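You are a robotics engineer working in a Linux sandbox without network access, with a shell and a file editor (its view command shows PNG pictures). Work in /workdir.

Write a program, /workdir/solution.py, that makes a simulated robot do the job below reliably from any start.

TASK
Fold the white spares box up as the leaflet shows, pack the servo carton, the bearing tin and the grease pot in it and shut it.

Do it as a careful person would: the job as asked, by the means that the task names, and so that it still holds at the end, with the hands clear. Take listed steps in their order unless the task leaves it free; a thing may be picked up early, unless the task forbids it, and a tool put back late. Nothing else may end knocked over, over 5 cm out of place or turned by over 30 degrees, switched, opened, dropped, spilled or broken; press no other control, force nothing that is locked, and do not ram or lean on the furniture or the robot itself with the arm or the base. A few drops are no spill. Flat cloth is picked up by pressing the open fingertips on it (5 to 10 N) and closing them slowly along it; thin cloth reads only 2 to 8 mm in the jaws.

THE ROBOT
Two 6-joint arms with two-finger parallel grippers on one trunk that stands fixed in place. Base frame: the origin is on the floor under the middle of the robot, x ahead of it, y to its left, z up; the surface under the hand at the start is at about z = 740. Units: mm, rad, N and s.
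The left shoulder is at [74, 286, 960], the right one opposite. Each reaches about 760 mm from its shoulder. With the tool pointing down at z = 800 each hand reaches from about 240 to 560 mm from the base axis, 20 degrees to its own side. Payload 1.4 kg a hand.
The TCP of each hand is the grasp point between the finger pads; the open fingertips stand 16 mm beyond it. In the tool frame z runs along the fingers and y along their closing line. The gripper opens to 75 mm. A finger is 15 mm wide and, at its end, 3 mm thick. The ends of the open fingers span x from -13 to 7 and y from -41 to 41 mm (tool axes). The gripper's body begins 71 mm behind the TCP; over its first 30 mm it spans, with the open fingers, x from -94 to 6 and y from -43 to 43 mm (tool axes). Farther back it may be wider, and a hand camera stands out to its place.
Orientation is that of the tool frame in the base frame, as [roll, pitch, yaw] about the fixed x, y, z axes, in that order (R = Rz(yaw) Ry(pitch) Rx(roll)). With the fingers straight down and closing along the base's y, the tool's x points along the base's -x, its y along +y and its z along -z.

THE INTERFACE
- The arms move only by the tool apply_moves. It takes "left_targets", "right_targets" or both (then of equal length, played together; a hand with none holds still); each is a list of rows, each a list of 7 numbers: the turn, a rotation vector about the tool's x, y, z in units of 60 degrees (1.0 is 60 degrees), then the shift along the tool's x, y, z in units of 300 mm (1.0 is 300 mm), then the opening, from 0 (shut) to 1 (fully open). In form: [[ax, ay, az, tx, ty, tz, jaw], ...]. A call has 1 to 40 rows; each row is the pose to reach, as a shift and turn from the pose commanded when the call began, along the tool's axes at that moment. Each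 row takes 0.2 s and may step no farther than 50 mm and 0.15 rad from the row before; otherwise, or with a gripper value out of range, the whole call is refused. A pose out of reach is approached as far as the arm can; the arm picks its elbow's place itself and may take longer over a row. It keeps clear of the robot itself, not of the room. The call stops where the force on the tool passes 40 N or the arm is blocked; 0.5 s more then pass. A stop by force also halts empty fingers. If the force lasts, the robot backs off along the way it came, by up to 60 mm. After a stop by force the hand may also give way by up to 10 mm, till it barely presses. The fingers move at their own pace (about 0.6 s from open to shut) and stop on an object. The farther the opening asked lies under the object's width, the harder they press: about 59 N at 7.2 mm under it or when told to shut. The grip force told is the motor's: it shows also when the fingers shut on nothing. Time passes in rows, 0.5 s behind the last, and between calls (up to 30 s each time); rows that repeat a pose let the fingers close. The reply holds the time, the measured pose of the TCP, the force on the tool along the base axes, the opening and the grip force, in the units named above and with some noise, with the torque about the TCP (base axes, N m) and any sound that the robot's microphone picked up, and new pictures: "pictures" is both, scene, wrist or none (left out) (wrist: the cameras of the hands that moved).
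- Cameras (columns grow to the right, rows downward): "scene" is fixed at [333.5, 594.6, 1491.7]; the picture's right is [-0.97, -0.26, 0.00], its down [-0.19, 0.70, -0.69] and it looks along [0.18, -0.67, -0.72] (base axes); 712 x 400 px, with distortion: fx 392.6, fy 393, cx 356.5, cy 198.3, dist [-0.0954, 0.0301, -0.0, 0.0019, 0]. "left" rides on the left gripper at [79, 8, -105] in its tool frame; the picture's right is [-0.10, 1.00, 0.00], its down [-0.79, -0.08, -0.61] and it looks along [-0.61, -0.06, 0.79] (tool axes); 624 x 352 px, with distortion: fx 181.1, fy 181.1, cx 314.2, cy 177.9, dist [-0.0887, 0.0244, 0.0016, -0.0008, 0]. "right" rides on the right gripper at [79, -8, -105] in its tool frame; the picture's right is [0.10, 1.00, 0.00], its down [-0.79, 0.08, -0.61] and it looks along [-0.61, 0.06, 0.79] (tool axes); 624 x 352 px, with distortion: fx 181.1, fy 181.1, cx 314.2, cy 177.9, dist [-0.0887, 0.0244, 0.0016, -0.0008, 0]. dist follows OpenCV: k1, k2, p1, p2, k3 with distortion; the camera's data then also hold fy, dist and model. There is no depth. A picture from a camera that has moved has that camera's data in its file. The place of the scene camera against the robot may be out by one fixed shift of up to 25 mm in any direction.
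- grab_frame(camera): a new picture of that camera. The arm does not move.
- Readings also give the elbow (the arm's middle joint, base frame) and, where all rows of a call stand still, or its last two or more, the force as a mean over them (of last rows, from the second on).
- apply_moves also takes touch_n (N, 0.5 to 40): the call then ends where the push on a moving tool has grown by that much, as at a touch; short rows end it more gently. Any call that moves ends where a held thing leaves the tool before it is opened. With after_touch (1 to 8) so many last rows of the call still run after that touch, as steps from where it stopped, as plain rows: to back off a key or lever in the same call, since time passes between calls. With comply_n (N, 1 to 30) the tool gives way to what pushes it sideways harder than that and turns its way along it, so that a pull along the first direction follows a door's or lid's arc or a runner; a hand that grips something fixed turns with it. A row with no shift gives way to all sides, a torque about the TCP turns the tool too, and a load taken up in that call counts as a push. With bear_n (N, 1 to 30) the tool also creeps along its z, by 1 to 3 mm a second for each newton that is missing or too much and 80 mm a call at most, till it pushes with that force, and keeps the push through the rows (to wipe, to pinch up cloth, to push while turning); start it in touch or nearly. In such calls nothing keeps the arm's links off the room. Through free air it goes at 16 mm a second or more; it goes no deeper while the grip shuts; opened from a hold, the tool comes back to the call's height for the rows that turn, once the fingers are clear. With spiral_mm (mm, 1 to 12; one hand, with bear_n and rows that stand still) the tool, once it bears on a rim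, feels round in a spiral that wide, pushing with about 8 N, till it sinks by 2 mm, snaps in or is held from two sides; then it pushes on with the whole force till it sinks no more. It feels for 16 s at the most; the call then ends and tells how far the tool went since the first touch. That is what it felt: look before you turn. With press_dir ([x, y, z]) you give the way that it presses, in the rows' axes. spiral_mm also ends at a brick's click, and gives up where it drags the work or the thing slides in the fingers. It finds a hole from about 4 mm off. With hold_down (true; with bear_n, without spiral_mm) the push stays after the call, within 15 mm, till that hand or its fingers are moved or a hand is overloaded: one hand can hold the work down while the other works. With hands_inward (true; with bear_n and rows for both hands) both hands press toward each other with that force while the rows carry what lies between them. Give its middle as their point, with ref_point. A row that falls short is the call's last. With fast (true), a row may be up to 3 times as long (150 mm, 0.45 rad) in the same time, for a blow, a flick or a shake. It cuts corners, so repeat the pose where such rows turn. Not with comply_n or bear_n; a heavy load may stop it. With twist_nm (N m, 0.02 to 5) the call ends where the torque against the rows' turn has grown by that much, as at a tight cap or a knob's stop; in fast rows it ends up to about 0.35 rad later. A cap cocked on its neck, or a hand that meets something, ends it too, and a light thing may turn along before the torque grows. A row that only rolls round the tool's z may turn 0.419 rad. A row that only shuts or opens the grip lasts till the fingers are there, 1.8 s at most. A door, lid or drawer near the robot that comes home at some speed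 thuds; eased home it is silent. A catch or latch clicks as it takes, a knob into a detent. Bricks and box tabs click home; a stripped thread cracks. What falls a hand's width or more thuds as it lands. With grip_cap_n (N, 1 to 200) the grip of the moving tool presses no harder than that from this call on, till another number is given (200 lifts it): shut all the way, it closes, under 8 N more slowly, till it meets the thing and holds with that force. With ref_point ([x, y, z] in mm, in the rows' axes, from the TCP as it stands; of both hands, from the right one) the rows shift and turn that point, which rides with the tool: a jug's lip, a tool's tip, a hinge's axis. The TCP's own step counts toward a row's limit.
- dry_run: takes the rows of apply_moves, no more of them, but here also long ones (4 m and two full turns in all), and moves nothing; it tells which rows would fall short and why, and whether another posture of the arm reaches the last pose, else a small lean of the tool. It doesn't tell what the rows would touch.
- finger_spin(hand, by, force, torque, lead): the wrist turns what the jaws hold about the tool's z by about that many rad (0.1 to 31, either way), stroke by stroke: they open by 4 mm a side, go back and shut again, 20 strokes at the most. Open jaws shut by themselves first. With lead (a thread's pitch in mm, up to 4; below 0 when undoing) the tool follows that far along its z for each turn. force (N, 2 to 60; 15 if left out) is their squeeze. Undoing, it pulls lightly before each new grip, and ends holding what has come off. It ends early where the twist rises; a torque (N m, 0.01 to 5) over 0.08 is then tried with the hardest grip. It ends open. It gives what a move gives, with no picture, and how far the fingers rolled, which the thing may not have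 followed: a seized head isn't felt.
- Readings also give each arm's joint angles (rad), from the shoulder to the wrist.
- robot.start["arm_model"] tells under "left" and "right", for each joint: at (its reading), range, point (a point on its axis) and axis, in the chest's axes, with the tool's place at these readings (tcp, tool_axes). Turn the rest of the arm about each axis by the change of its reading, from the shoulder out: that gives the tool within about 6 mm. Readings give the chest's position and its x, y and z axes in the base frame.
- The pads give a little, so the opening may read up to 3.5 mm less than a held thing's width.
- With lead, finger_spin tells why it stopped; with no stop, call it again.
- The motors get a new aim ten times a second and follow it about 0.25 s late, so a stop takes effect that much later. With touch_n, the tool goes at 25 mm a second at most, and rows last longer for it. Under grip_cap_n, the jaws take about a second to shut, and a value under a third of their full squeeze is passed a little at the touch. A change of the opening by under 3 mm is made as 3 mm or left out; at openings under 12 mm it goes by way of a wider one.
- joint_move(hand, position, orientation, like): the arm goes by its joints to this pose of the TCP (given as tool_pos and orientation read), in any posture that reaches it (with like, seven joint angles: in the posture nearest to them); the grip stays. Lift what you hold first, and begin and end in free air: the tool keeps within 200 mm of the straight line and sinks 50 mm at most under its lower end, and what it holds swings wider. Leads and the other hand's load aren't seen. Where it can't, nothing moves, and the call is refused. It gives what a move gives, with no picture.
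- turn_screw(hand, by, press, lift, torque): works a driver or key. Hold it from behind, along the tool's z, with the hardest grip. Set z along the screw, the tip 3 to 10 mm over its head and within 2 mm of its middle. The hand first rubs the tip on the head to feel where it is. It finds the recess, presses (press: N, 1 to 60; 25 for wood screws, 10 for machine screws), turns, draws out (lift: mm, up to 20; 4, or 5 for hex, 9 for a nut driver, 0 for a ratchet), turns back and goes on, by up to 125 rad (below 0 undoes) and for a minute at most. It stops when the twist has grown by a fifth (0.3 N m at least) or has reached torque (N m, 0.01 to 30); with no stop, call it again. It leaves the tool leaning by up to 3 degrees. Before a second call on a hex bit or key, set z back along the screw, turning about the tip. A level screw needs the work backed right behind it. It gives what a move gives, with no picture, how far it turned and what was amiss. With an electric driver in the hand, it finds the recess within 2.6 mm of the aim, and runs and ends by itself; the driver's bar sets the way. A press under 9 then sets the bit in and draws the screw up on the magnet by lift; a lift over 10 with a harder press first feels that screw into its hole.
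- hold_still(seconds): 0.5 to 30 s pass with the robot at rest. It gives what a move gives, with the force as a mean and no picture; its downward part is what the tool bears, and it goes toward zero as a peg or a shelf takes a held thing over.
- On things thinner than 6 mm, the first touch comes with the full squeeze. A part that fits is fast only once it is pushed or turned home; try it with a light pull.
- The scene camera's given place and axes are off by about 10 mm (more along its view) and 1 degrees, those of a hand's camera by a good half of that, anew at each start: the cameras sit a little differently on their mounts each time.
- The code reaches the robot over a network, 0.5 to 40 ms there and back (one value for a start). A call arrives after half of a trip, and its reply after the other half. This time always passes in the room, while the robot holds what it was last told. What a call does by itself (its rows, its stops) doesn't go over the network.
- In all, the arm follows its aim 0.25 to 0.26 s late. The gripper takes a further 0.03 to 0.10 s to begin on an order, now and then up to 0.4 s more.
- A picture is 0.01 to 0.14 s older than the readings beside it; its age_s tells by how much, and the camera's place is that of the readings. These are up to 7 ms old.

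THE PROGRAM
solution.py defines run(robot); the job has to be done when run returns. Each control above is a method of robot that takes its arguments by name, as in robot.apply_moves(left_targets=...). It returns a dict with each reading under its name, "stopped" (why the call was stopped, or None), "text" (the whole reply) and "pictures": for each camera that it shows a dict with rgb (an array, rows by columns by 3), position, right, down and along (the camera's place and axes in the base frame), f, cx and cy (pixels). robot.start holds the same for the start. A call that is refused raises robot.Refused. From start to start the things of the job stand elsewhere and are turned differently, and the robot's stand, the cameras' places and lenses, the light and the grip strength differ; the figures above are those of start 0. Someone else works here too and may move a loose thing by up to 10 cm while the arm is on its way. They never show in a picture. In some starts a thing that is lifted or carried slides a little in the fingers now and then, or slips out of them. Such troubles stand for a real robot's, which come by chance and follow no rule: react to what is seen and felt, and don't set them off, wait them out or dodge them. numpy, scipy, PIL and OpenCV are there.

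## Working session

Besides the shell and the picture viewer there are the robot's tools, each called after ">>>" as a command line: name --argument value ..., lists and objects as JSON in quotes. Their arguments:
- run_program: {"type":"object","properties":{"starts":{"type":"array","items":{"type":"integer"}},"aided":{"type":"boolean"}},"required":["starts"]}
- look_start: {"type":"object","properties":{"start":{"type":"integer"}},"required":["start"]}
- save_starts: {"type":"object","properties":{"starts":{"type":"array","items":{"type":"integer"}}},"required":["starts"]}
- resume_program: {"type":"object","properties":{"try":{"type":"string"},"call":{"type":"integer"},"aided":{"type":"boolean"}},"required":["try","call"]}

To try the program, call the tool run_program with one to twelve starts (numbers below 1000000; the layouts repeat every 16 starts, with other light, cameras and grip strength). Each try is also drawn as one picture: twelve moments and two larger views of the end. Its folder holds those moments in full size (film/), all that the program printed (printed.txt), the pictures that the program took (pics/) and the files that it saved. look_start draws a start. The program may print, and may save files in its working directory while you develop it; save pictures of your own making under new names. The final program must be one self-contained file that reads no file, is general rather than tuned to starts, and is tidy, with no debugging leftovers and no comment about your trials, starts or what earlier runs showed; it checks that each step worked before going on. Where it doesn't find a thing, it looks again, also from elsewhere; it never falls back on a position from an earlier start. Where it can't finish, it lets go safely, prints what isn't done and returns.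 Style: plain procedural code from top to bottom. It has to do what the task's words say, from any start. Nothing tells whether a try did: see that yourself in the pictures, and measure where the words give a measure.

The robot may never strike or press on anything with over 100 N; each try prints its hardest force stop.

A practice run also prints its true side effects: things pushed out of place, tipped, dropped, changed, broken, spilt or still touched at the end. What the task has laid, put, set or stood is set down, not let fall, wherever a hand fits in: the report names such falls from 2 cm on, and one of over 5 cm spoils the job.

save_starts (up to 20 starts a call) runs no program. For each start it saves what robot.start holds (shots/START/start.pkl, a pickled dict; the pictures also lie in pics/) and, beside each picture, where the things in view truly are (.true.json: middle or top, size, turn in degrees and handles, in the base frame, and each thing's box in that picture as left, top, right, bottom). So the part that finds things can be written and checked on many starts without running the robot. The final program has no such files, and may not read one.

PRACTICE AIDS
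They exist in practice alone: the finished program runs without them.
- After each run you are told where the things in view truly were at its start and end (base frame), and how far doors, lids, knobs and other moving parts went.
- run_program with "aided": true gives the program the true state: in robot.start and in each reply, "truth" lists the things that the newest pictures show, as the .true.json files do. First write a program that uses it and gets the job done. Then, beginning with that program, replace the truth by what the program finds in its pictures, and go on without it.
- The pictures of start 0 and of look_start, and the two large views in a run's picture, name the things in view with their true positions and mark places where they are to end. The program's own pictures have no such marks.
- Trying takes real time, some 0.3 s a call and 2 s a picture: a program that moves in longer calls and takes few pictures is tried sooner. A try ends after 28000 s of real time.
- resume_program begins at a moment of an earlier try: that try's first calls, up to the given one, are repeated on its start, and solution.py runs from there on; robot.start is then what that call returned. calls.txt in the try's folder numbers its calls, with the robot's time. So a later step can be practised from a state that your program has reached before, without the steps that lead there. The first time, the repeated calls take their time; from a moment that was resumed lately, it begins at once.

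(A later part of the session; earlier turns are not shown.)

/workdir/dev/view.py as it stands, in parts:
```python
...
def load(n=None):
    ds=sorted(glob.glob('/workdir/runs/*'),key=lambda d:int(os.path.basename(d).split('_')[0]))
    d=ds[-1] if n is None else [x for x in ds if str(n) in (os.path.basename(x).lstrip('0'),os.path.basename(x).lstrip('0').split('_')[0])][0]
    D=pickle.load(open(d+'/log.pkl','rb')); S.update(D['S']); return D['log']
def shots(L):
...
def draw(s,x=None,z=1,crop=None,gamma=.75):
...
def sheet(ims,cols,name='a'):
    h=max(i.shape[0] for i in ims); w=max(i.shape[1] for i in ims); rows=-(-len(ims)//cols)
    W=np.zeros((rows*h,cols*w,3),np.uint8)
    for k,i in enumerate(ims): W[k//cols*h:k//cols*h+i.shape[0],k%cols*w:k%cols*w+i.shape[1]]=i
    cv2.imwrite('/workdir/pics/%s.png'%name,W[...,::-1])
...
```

```bash
cd /workdir/dev; cat > /tmp/v.py <<'E'
import sys; sys.path.insert(0,'/workdir/dev')
from view import *
ims=[]
for r,k in ((24,6),(24,7),(31,2),(44,2),(44,8),(44,9)):
    s=shots(load(r))[k]; s['k']='%d/%d'%(r,k); ims.append(draw(s,None,1.25))
sheet(ims,2)
E
python /tmp/v.py
```

```text
(no output)
```

View /workdir/pics/a.png

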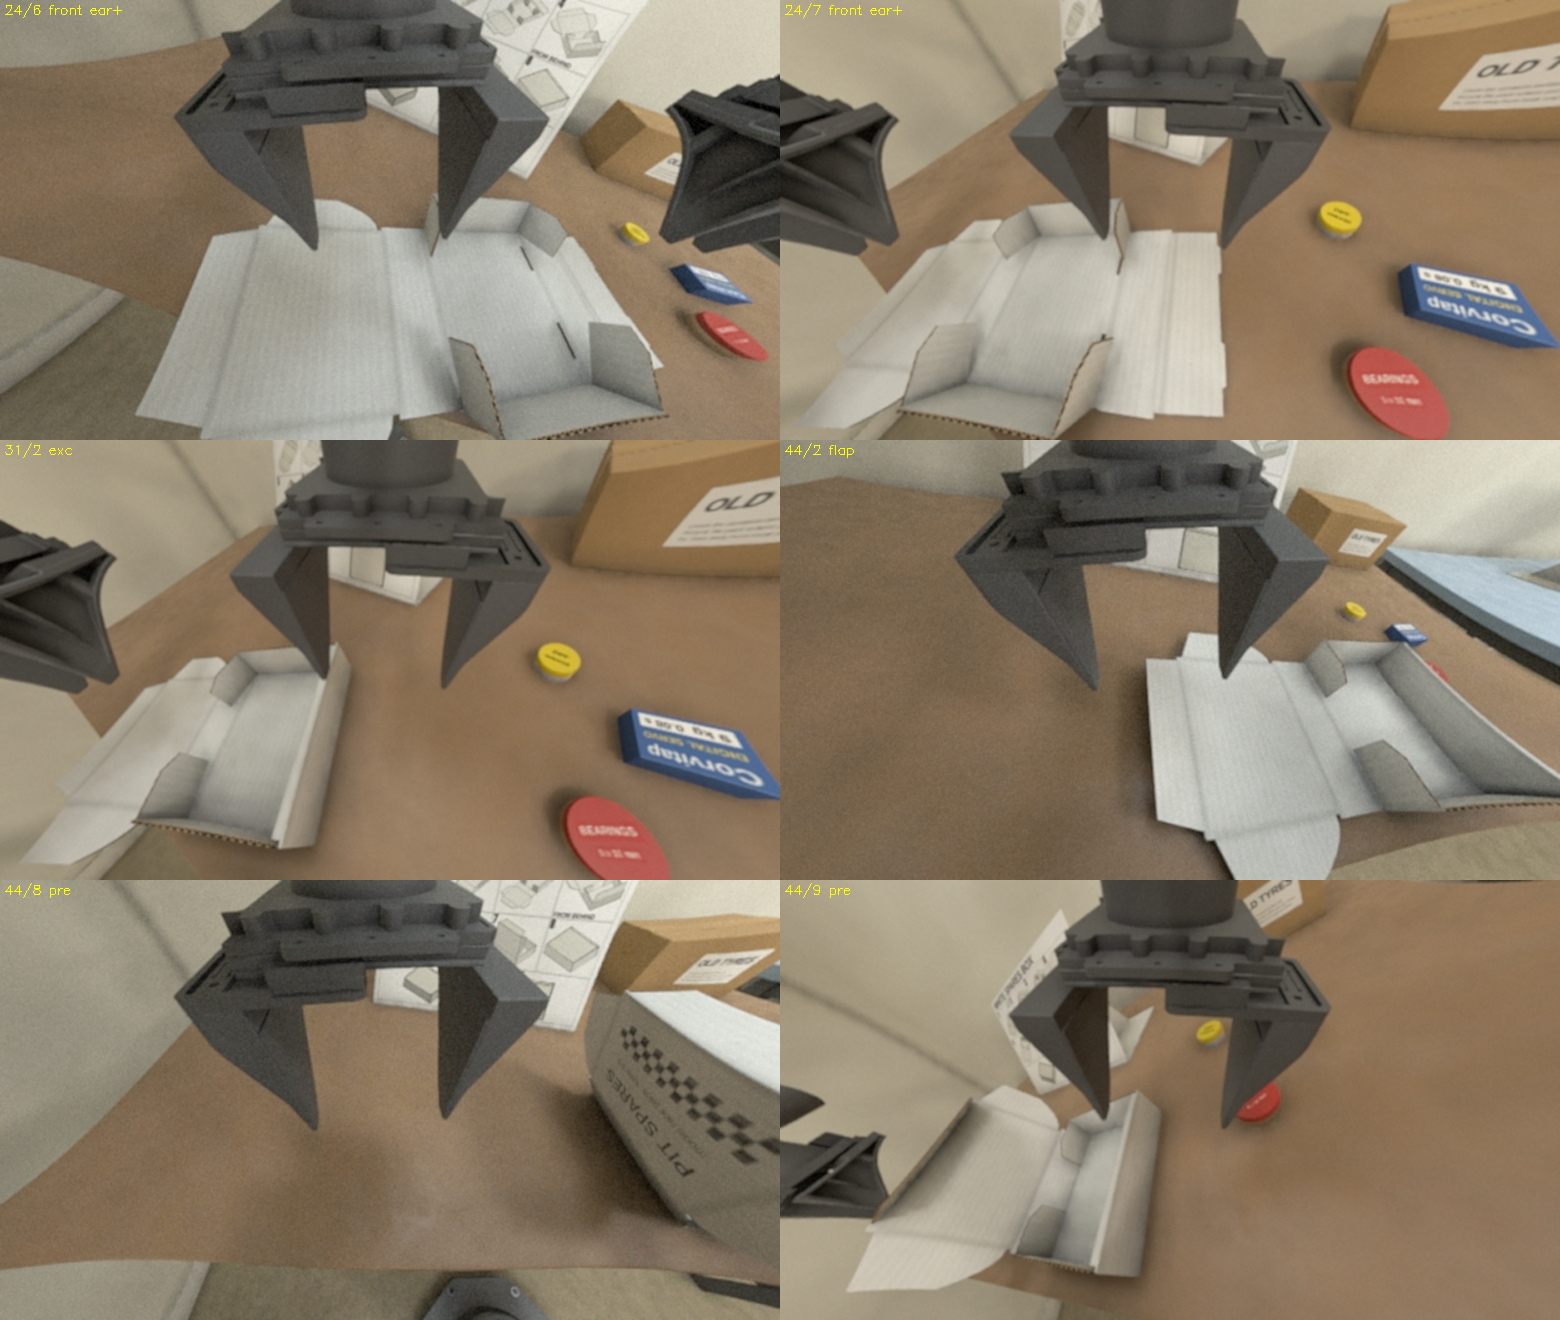

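```bash
cd /workdir; ls shots/3 shots/3/pics 2>/dev/null | head -20; python - <<'E'
import json,glob,pickle,numpy as np
for n in range(16):
    T={}
    for f in glob.glob('shots/%d/pics/*.true.json'%n):
        d=json.load(open(f)); d=d if isinstance(d,list) else d.get('things',d)
        for t in d: T[t['name']]=t
    if n==3: print({k:v for k,v in T.items() if 'white' not in k})
    o=[]
    for k in T:
        if 'white spares box ' in k: continue
        t=T[k]; c=t.get('centre') or t.get('top'); o.append('%s(%d,%d,%d)'%(k.split()[-1][:4],c[0],c[1],t.get('yaw',0)))
    print(n,' '.join(sorted(o)))
E
cat dev/tops.py
```

```text
shots/3:
pics
start.pkl

shots/3/pics:
000_left.json
000_left.png
000_left.true.json
000_right.json
000_right.png
000_right.true.json
000_scene.json
000_scene.png
000_scene.true.json
0 box(419,-33,28) cart(520,-328,93) pot(580,-243,-107) tin(435,-281,-64)
1 box(431,132,1) cart(405,-156,145) pot(615,-75,-112) tin(570,-155,97)
2 box(468,12,-21) cart(484,-246,-7) pot(383,-173,-117) tin(387,-313,52)
{'servo carton': {'name': 'servo carton', 'centre': [273.0, -190.0, 750.0], 'size': [56.0, 42.0, 21.0], 'yaw': -175.0, 'tilt': 0, 'foot_top_z': [740.0, 761.0], 'box': [99, 86, 150, 124]}, 'bearing tin': {'name': 'bearing tin', 'centre': [467.0, -204.0, 749.0], 'size': [48.0, 48.0, 19.0], 'yaw': 70.0, 'tilt': 0, 'foot_top_z': [740.0, 759.0], 'box': [160, 176, 183, 196]}, 'grease pot': {'name': 'grease pot', 'centre': [190.0, -85.0, 750.0], 'size': [39.0, 39.0, 20.0], 'yaw': 11.0, 'tilt': 0, 'foot_top_z': [740.0, 760.0], 'box': [135, 28, 171, 60]}}
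3 box(337,188,-174) cart(273,-190,-175) pot(190,-85,11) tin(467,-204,70)
4 box(416,1,-23) cart(466,-213,54) pot(347,-228,-85) tin(552,-212,73)
5 box(463,-22,15) cart(343,-262,-127) pot(309,-180,-172) tin(455,-310,76)
6 box(469,227,27) cart(378,-34,97) pot(514,-204,-162) tin(579,-124,-90)
7 box(290,185,-12) cart(476,-71,76) pot(361,-94,-64) tin(482,-259,123)
8 box(400,97,35) cart(304,-236,-103) pot(447,-189,170) tin(241,-132,-80)
9 box(446,177,-11) cart(516,-150,79) pot(314,-112,-77) tin(404,-118,-38)
10 box(320,136,31) cart(342,-252,-135) pot(465,-140,-166) tin(257,-127,-80)
11 box(417,243,165) cart(337,-155,55) pot(475,-170,-22) tin(254,-87,87)
12 box(438,121,-4) cart(333,-188,3) pot(477,-122,-127) tin(474,-195,97)
13 box(455,145,32) cart(309,-126,170) pot(563,-260,-136) tin(441,-116,-53)
14 box(424,61,8) cart(335,-195,60) pot(445,-208,8) tin(350,-319,143)
15 box(308,181,18) cart(425,-84,88) pot(451,-208,78) tin(365,-207,128)
from view import *
ims=[]
for s in range(16):
    st=pickle.load(open('/workdir/shots/%d/start.pkl'%s,'rb'))
    class R: start=st
    begin(R)
    sh=dict(st['pictures']['scene'],camera='scene'); sh['smooth']=sh['rgb'].astype(np.float32)
    xs=np.arange(800,80,-2.5); ys=np.arange(600,-560,-2.5)
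    v=top_view(sh,S['x'],xs,ys,740); v=(255*(np.clip(v,0,255)/255)**.7).astype(np.uint8).copy()
    for x in range(100,800,100): 
        r=int((800-x)/2.5); v[r,::3]=(0,255,255) if x!=500 else (255,0,0)
    for y in range(-500,600,100):
        c=int((600-y)/2.5); v[::3,c]=(0,255,255) if y else (255,0,0)
    cv2.putText(v,str(s),(4,20),0,.7,(255,255,0),2); ims.append(v)
sheet(ims,4)
```

```bash
cd /workdir; wc -l dev/*.py; cat mk.sh rs.py o.sh
```

```text
     7 dev/cam.py
   127 dev/carry.py
   703 dev/core.py
    67 dev/dbg.py
    83 dev/dry.py
    17 dev/e1.py
    29 dev/e2.py
    32 dev/fitarm.py
    45 dev/fitguard.py
    42 dev/flat.py
    17 dev/gaps.py
   380 dev/job.py
    27 dev/kin.py
    65 dev/lib0.py
    95 dev/lid.py
    13 dev/mv.py
   156 dev/nip.py
    20 dev/pair.py
    93 dev/shut.py
    15 dev/tops.py
    56 dev/view.py
   186 dev/wing.py
    72 dev/x0.py
    34 dev/x1.py
    14 dev/x10.py
    37 dev/x2.py
    24 dev/x3.py
    32 dev/x4.py
     8 dev/x5.py
    31 dev/x6.py
    34 dev/x7.py
    23 dev/x8.py
    18 dev/x9.py
  2602 total
#!/bin/bash
cd /workdir; cat "$@" > solution.py
#!/usr/bin/env python3
# rs.py RUN[_startN] CKNAME ENTRY : append the checkpoint to solution.py; prints try and call for resume_program
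import sys,glob,pickle,base64,os
d=[x for x in sorted(glob.glob('/workdir/runs/*')) if os.path.basename(x).lstrip('0')==sys.argv[1] or os.path.basename(x).lstrip('0').split('_')[0]==sys.argv[1]][0]
ck=pickle.load(open(d+'/log.pkl','rb'))['ck'][sys.argv[2]]
open('/workdir/solution.py','a').write('\nRESUME=%r\nENTRY=%r\n'%(base64.b64encode(pickle.dumps(ck)),sys.argv[3]))
print('try',os.path.basename(d),'call',ck[0])
#!/bin/bash
cd /workdir; for d in $(ls -d runs/* | tail -${1:-1}); do echo "== $d"; tail -n ${2:-200} $d/out.txt; done
```

```bash
cd /workdir; sed -n 1,380p dev/core.py
```

```text
"""Fold the spares box, pack the three parts and shut it.

Lengths are in mm.  The box frame has its origin on the table under the middle
of the floor panel, y toward the lid and z up.  A hand's pose is the middle of
its fingertips and the tool's axes.
"""
import re

import cv2
import numpy as np
from scipy.spatial.transform import Rotation

HANDS = ("left", "right")
SIDE = {"left": 1, "right": -1}
TABLE = 740.0
CARD = 3.0
TIP = 16.0
JAW = 75.0
DOWN = np.diag([-1.0, 1.0, -1.0])
UP = np.array([0.0, 0.0, 1.0])
JOINTS = [0, 1, 3, 4, 5, 6]
DEADBAND = np.array([5.0, 12.0, 10.0, 7.0, 6.0, 9.0]) / 1000
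STIFFNESS = np.array([76.0, 76.0, 76.0, 10.7, 10.7, 10.0]) * 1000
FLEX = 0.07
MOST_LEAD = 88.0

# What the program knows: the robot, the arms' state and the filter's estimate.
S = {}


class Trouble(Exception):
    """A step did not work."""


# ---------------------------------------------------------------- geometry

def vec(*values):
    return np.array(values, float)


def rot(turn):
    return cv2.Rodrigues(np.asarray(turn, float))[0]


def rotvec(matrix):
    return Rotation.from_matrix(matrix).as_rotvec()


def about(axis, degrees):
    return rot(np.eye(3)["xyz".index(axis)] * np.radians(degrees))


def unit(v):
    return v / (np.linalg.norm(v, axis=-1, keepdims=True) + 1e-12)


def blank_panels():
    """The die-cut blank: name -> (parent, point on the crease, outward way, outline)."""
    def strip(half0, y0, half1, y1):
        return [(-half0, y0), (half0, y0), (half1, y1), (-half1, y1)]

    panels = {
        "floor": (None, None, None, strip(91.5, -74.1, 91.5, 74.1)),
        "front": ("floor", (0, -74.1), (0, -1), strip(90.7, -74.1, 90.7, -125)),
        "top": ("front", (0, -125), (0, -1), strip(88.4, -125, 88.4, -132)),
        "inner": ("top", (0, -132), (0, -1), strip(88.2, -132, 85.3, -180.5)),
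        "back": ("floor", (0, 74.1), (0, 1), strip(90.5, 74.1, 90.5, 125.1)),
        "lid": ("back", (0, 125.1), (0, 1), strip(87.2, 125.1, 87.2, 262.6)),
        "flap": ("lid", (0, 262.6), (0, 1), strip(81.3, 262.6, 70, 306)),
    }
    for s, tag in ((-1, "-"), (1, "+")):
        wall = [(91.5, -70.7), (142, -70.7), (142, 70.7), (91.5, 70.7)]
        ear = [(93.6, 70.7), (140, 70.7), (140, 111.5), (131, 129.7), (93.6, 129.7)]
        wing = [(87.2, 131), (100, 136.5), (113.5, 152), (128.5, 179.5), (128.5, 240), (87.2, 257)]
        tab = [(32, -180.5), (67, -180.5), (66, -184), (33, -184)]
        panels["side" + tag] = ("floor", (91.5 * s, 0), (s, 0), [(x * s, y) for x, y in wall])
        for e, end in ((-1, "front"), (1, "back")):
            panels[end + " ear" + tag] = ("side" + tag, (117 * s, 70.7 * e), (0, e),
                                          [(x * s, y * e) for x, y in ear])
        panels["wing" + tag] = ("lid", (87.2 * s, 194), (s, 0), [(x * s, y) for x, y in wing])
        panels["tab" + tag] = ("inner", None, None, [(x * s, y) for x, y in tab])
    for name, (parent, point, way, outline) in panels.items():
        outline = np.array(outline, float)
        if cv2.contourArea(outline.astype(np.float32), oriented=True) < 0:
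            outline = outline[::-1]
        panels[name] = (parent, point, way, outline)
    return panels


PANELS = blank_panels()
CREASES = [name for name in PANELS if PANELS[name][1] is not None]

# Places in the filter's state.  An arm has joint offsets, joint sag and its camera's mount.
ARM = {"left": 0, "right": 18}
SCENE, BOX, FOLD = 36, 42, 48
SHAKE = FOLD + len(CREASES)
STATES = SHAKE + 6


def box_frame(x=None):
    x = S["x"] if x is None else x
    return x[BOX:BOX + 3] + UP * TABLE, rot([x[BOX + 3], x[BOX + 4], 0]) @ rot(UP * x[BOX + 5])


def fold(name):
    return float(np.degrees(S["x"][FOLD + CREASES.index(name)]))


def panel_frames(x):
    """Per panel (origin, axes) that take the flat blank's coordinates to the base frame."""
    origin, axes = box_frame(x)
    frames = {"floor": (origin + axes[:, 2] * CARD / 2, axes)}
    for name, (parent, point, way, _) in PANELS.items():
        if parent is not None:
            origin, axes = frames[parent]
            if point is not None:
                turn = rot(np.cross(vec(*way, 0), UP) * x[FOLD + CREASES.index(name)])
                pivot = vec(*point, 0)
                origin, axes = origin + axes @ (pivot - turn @ pivot), axes @ turn
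            frames[name] = (origin, axes)
    return frames


# -------------------------------------------------------------- kinematics

def forward(hand, q):
    """Fingertip place, tool axes, and each joint's axis and point."""
    model = S["model"][hand]
    turn, shift, axes, points = np.eye(3), np.zeros(3), [], []
    for axis, point, angle in zip(model["axes"], model["points"], q - model["at"]):
        axes.append(turn @ axis)
        points.append(turn @ point + shift)
        step = rot(axis * angle)
        shift = shift + turn @ (point - step @ point)
        turn = turn @ step
    return turn @ model["tip"] + shift, turn @ model["tool"], np.array(axes), np.array(points)


def inverse(hand, tip, tool, q):
    """Joint angles for a pose, and by how much (mm) they miss it within the joints' range."""
    low, high = S["model"][hand]["range"].T
    for _ in range(40):
        now, axes_now, axes, points = forward(hand, q)
        error = np.r_[tip - now, 150 * rotvec(tool @ axes_now.T)]
        if np.abs(error).max() < 0.02:
            break
        jac = np.vstack([np.cross(axes, now - points).T, 150 * axes.T])
        step = np.linalg.solve(jac.T @ jac + 10 * np.eye(6), jac.T @ error)
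        q = np.clip(q + step * min(1.0, 0.3 / np.abs(step).max()), low, high)
    return q, float(np.linalg.norm(error))


def sag_levers(hand, q):
    """How the hand's weight loads each joint, in dm about its usual lever."""
    tip, tool, axes, points = forward(hand, q)
    levers = np.cross(axes, tip + tool @ vec(-40, 0, -110) - points)[:, 2]
    return (levers - vec(0, -400, -280, 0, 0, 0)) / 100


def true_joints(hand, q, x=None):
    x = S["x"] if x is None else x
    k = ARM[hand]
    return q + x[k:k + 6] + x[k + 6:k + 12] * sag_levers(hand, q)


def motor_joints(hand, tip, tool, q):
    """The readings at which the hand truly has this pose, and how far (mm) it falls short."""
    miss = 0.0
    for _ in range(2):
        off_tip, off_tool = forward(hand, true_joints(hand, q))[:2]
        read_tip, read_tool = forward(hand, q)[:2]
        q, miss = inverse(hand, tip + read_tip - off_tip, read_tool @ off_tool.T @ tool, q)
    off = true_joints(hand, q) - q
    for _ in range(2):
        now, axes_now, axes, points = forward(hand, q + off)
        jac = np.vstack([np.cross(axes, now - points).T, 150 * axes.T])
        error = np.r_[tip - now, 150 * rotvec(tool @ axes_now.T)]
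        if miss < 1:
            q = q + np.linalg.solve(jac.T @ jac + 10 * np.eye(6), jac.T @ error)
    return q, miss


def read_pose(hand, reply):
    tool = Rotation.from_euler("xyz", reply[hand + "_orientation"]).as_matrix()
    return np.array(reply[hand + "_tool_pos"]) + tool[:, 2] * TIP, tool


def read_joints(hand, reply=None):
    reply = reply or S["reply"]
    rough = np.array(reply[hand + "_joint angles"])[JOINTS]
    fine, miss = inverse(hand, *read_pose(hand, reply), rough)
    return fine if miss < 1 and np.abs(fine - rough).max() < 0.02 else rough


def wrench(load):
    """A force, or a force and a moment (N mm), as six numbers."""
    return np.r_[load, np.zeros(6 - len(load))]


def wind_up(hand, q, load):
    """How far the motors' aims must lie ahead for the fingertips to exert a load."""
    tip, _, axes, points = forward(hand, q)
    return np.hstack([np.cross(axes, tip - points), axes]) @ wrench(load) / STIFFNESS


def hand_pose(hand):
    """Where the hand truly is."""
    q = read_joints(hand)
    return forward(hand, true_joints(hand, q) - FLEX * wind_up(hand, q, S["push"][hand]))[:2]


def aimed_pose(hand):
    """Where the hand was last sent."""
    return (*forward(hand, true_joints(hand, S["aim"][hand]))[:2], S["jaw"][hand], wrench(S["push"][hand]))


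def begin(robot):
    start = robot.start
    S.update(robot=robot, reply=start, model={}, aim={}, sent={}, jaw={}, drift={}, push={}, mount={})
    for hand in HANDS:
        model, chest = start["arm_model"][hand], np.array(start["chest position"])
        tool = Rotation.from_matrix(np.array(model["tool_axes"]).T).as_matrix()
        S["model"][hand] = {
            "at": np.array(model["at"])[JOINTS], "axes": unit(np.array(model["axis"])[JOINTS]),
            "points": np.array(model["point"])[JOINTS] + chest, "tool": tool,
            "tip": np.array(model["tcp"]) + chest + tool[:, 2] * TIP,
            "range": np.array(model["range"])[JOINTS] + vec(0.09, -0.09)}
        S["aim"][hand] = read_joints(hand)
        S["sent"][hand] = read_pose(hand, start)
        S["jaw"][hand] = start[hand + "_opening"]
        S["drift"][hand] = np.zeros(6)
        S["push"][hand] = np.zeros(3)
    arm = [0.03, 0.04, 0.04, 0.06, 0.04, 0.03, 1e-5, 0.006, 0.006, 0.01, 0.01, 0.005, 6, 4, 7, 0.01, 0.01, 0.01]
    spread = arm + arm + [20] * 3 + [0.02] * 3 + [40, 40, 0.2, 0.001, 0.001, 0.1] + [0.004] * len(CREASES) + [1] * 6
    S["x"], S["cov"] = np.zeros(STATES), np.diag(np.square(spread))


# ------------------------------------------------------------------ motion
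# A pose is (fingertips' middle, tool axes, jaw opening, force that the tips exert).

def tool_axes(heading, lean=(0, 0)):
    """Fingers down, the hand's bulk toward heading (degrees), the tips swung toward lean (degrees)."""
    return rot(np.cross(-UP, np.radians(vec(*lean, 0)))) @ about("z", heading) @ DOWN


def home_joints(hand, tip):
    """A posture from which the usual solution for a pose is found."""
    out = tip - S["model"][hand]["points"][0]
    return vec(np.arctan2(out[1], out[0]) * S["model"][hand]["axes"][0][2], 0.8, 1.3, 0.9, 1.57, 0)


def reachable(hand, pose):
    """The pose, leaned outward as little as the arm needs to get there."""
    tip, tool = pose[:2]
    out = unit((tip - S["model"][hand]["points"][0]) * vec(1, 1, 0))
    for lean in range(0, 66, 3):
        leaned = rot(np.cross(-UP, out) * np.radians(lean)) @ tool
        q, miss = motor_joints(hand, tip, leaned, home_joints(hand, tip))
        if miss < 1 and q[3] < S["model"][hand]["range"][3, 1] - 0.04:
            return (tip, leaned, *pose[2:])
    raise Trouble("the %s hand does not reach %s" % (hand, np.round(tip)))


def joints_for(hand, pose, q):
    q, miss = motor_joints(hand, pose[0], pose[1], q)
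    if miss > 3:
        raise Trouble("the %s hand does not reach %s" % (hand, np.round(pose[0])))
    return q


def row(sent, pose, jaw):
    (tip0, tool0), (tip, tool) = sent, pose
    shift = tool0.T @ (tip - tool[:, 2] * TIP - tip0 + tool0[:, 2] * TIP) / 300
    turn = rotvec(tool0.T @ tool) / (np.pi / 3)
    return [float(v) for v in (*turn, *shift, np.clip(jaw / JAW, 0, 1))]


def resync(hand):
    """After a move fell short: make the commanded pose a known one again."""
    tip, tool = read_pose(hand, S["reply"])
    try:
        S["reply"] = S["robot"].joint_move(
            hand=hand, position=[float(v) for v in tip - tool[:, 2] * TIP],
            orientation=[float(v) for v in Rotation.from_matrix(tool).as_euler("xyz")])
    except S["robot"].Refused:
        pass
    S["sent"][hand], S["aim"][hand] = (tip, tool), read_joints(hand)
    S["drift"][hand], S["push"][hand] = np.zeros(6), np.zeros(3)


def play(tracks, slips=3, **options):
    """Run rows of (joints, jaw, force), leading the soft and sticky joints by what they need."""
    steps = {}
    for hand, track in tracks.items():
        before, drift, steps[hand] = S["aim"][hand], S["drift"][hand], []
        for q, jaw, force in track:
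            drift = np.clip(drift + (q - before) / (0.25 * DEADBAND), -1, 1)
            lead = drift * DEADBAND + (1 + FLEX) * wind_up(hand, q, force)
            steps[hand].append((forward(hand, q + lead)[:2], jaw, q, drift, force))
            before = q
    for first in range(0, max(map(len, steps.values())), 40):
        batch = {hand: steps[hand][first:first + 40] for hand in steps}
        rows = {hand + "_targets": [row(S["sent"][hand], pose, jaw) for pose, jaw, *_ in batch[hand]]
                for hand in steps}
        reply = S["reply"] = S["robot"].apply_moves(**rows, **options)
        for hand in steps:
            S["sent"][hand], S["jaw"][hand], S["aim"][hand], S["drift"][hand], S["push"][hand] = batch[hand][-1]
        note("move", reply)
        short = [str(value) for key, value in reply.items() if "out of reach" in key]
        if reply["stopped"] or short:
            held = {hand: (S["aim"][hand], S["jaw"][hand], S["push"][hand]) for hand in HANDS}
            for hand in HANDS if reply["stopped"] else steps:
                resync(hand)
            slipped = re.search(r"row (\d+).*left the tool", reply["stopped"] or "")
            if not slipped or not slips:
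                raise Trouble("a move ended early: %s" % (reply["stopped"] or short[0]))
            return play(resumed(tracks, first + int(slipped[1]) - 1, held), slips - 1)


def resumed(tracks, index, held):
    """Tracks that go on from a row after a stop has made both arms go slack."""
    count = max(map(len, tracks.values()))
    index, rest = min(index, count - 1), {}
    for hand in HANDS:
        track = tracks.get(hand, [held[hand]] * count)[index:]
        (q, jaw, force), start = track[0], S["aim"][hand]
        rest[hand] = [(start + f * (q - start), jaw, f * force) for f in np.linspace(0, 1, 9)[1:-1]] + track
    return rest


def move(paths, step=30.0, rest=0, **options):
    """Take each hand in straight lines through its poses, at most step mm to a row."""
    now = {hand: aimed_pose(hand) for hand in paths}
    tracks = {hand: [(S["aim"][hand],)] for hand in paths}
    for i in range(max(map(len, paths.values()))):
        goal = {hand: path[min(i, len(path) - 1)] for hand, path in paths.items()}
        goal = {hand: (*pose[:3], wrench(pose[3])) for hand, pose in goal.items()}
        turns = {hand: rotvec(now[hand][1].T @ goal[hand][1]) for hand in paths}
        count = 1
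        for hand in paths:
            shift, turn = np.linalg.norm(goal[hand][0] - now[hand][0]), np.linalg.norm(turns[hand])
            change = goal[hand][3] - now[hand][3]
            push = np.linalg.norm(change[:3]) + np.linalg.norm(change[3:]) / 200
            count = max(count, shift / step, shift / 40 + turn / 1.5 + push / 3.5, turn / 0.11 + push / 3.5,
                        turn * 60 / step)
        count = int(np.ceil(count - 1e-6))
        for hand in paths:
            for f in np.arange(1, count + 1) / count:
                tip, jaw, force = (now[hand][k] + f * (goal[hand][k] - now[hand][k]) for k in (0, 2, 3))
                q = joints_for(hand, (tip, now[hand][1] @ rot(f * turns[hand])), tracks[hand][-1][0])
                lead = np.linalg.norm(forward(hand, q + wind_up(hand, q, force))[0] - forward(hand, q)[0])
                tracks[hand].append((q, jaw, force * MOST_LEAD / max(lead, MOST_LEAD)))
        now = goal
    play({hand: track[1:] + track[-1:] * rest for hand, track in tracks.items()}, **options)


def travel(paths):
    """Take each hand through its poses in free air, by its joints."""
    tracks = {}
    for hand, path in paths.items():
        q, jaw, tracks[hand] = S["aim"][hand], S["jaw"][hand], []
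        for pose in path:
            goal = joints_for(hand, pose, home_joints(hand, pose[0]))
            shares = np.linspace(0, 1, 41)
            way = [forward(hand, q + f * (goal - q))[:2] for f in shares]
            rows = np.cumsum([0] + [max(np.linalg.norm(b[0] - a[0]) / 38, np.linalg.norm(rotvec(a[1].T @ b[1])) / 0.115)
                                    + 1e-6 for a, b in zip(way, way[1:])])
            for f in np.interp(np.linspace(0, rows[-1], int(np.ceil(rows[-1])) + 1)[1:], rows, shares):
                tracks[hand].append((q + f * (goal - q), jaw + f * (pose[2] - jaw), np.zeros(3)))
            q, jaw = goal, pose[2]
    count = max(map(len, tracks.values()))
    play({hand: track + track[-1:] * (count - len(track)) for hand, track in tracks.items()})


def settle(hand, within=1.0):
    """In free air: nudge the joints that friction left off their aim."""
    for _ in range(3):
        aim, q = S["aim"][hand], read_joints(hand)
        if np.linalg.norm(forward(hand, aim)[0] - forward(hand, q)[0]) < within:
            return
```

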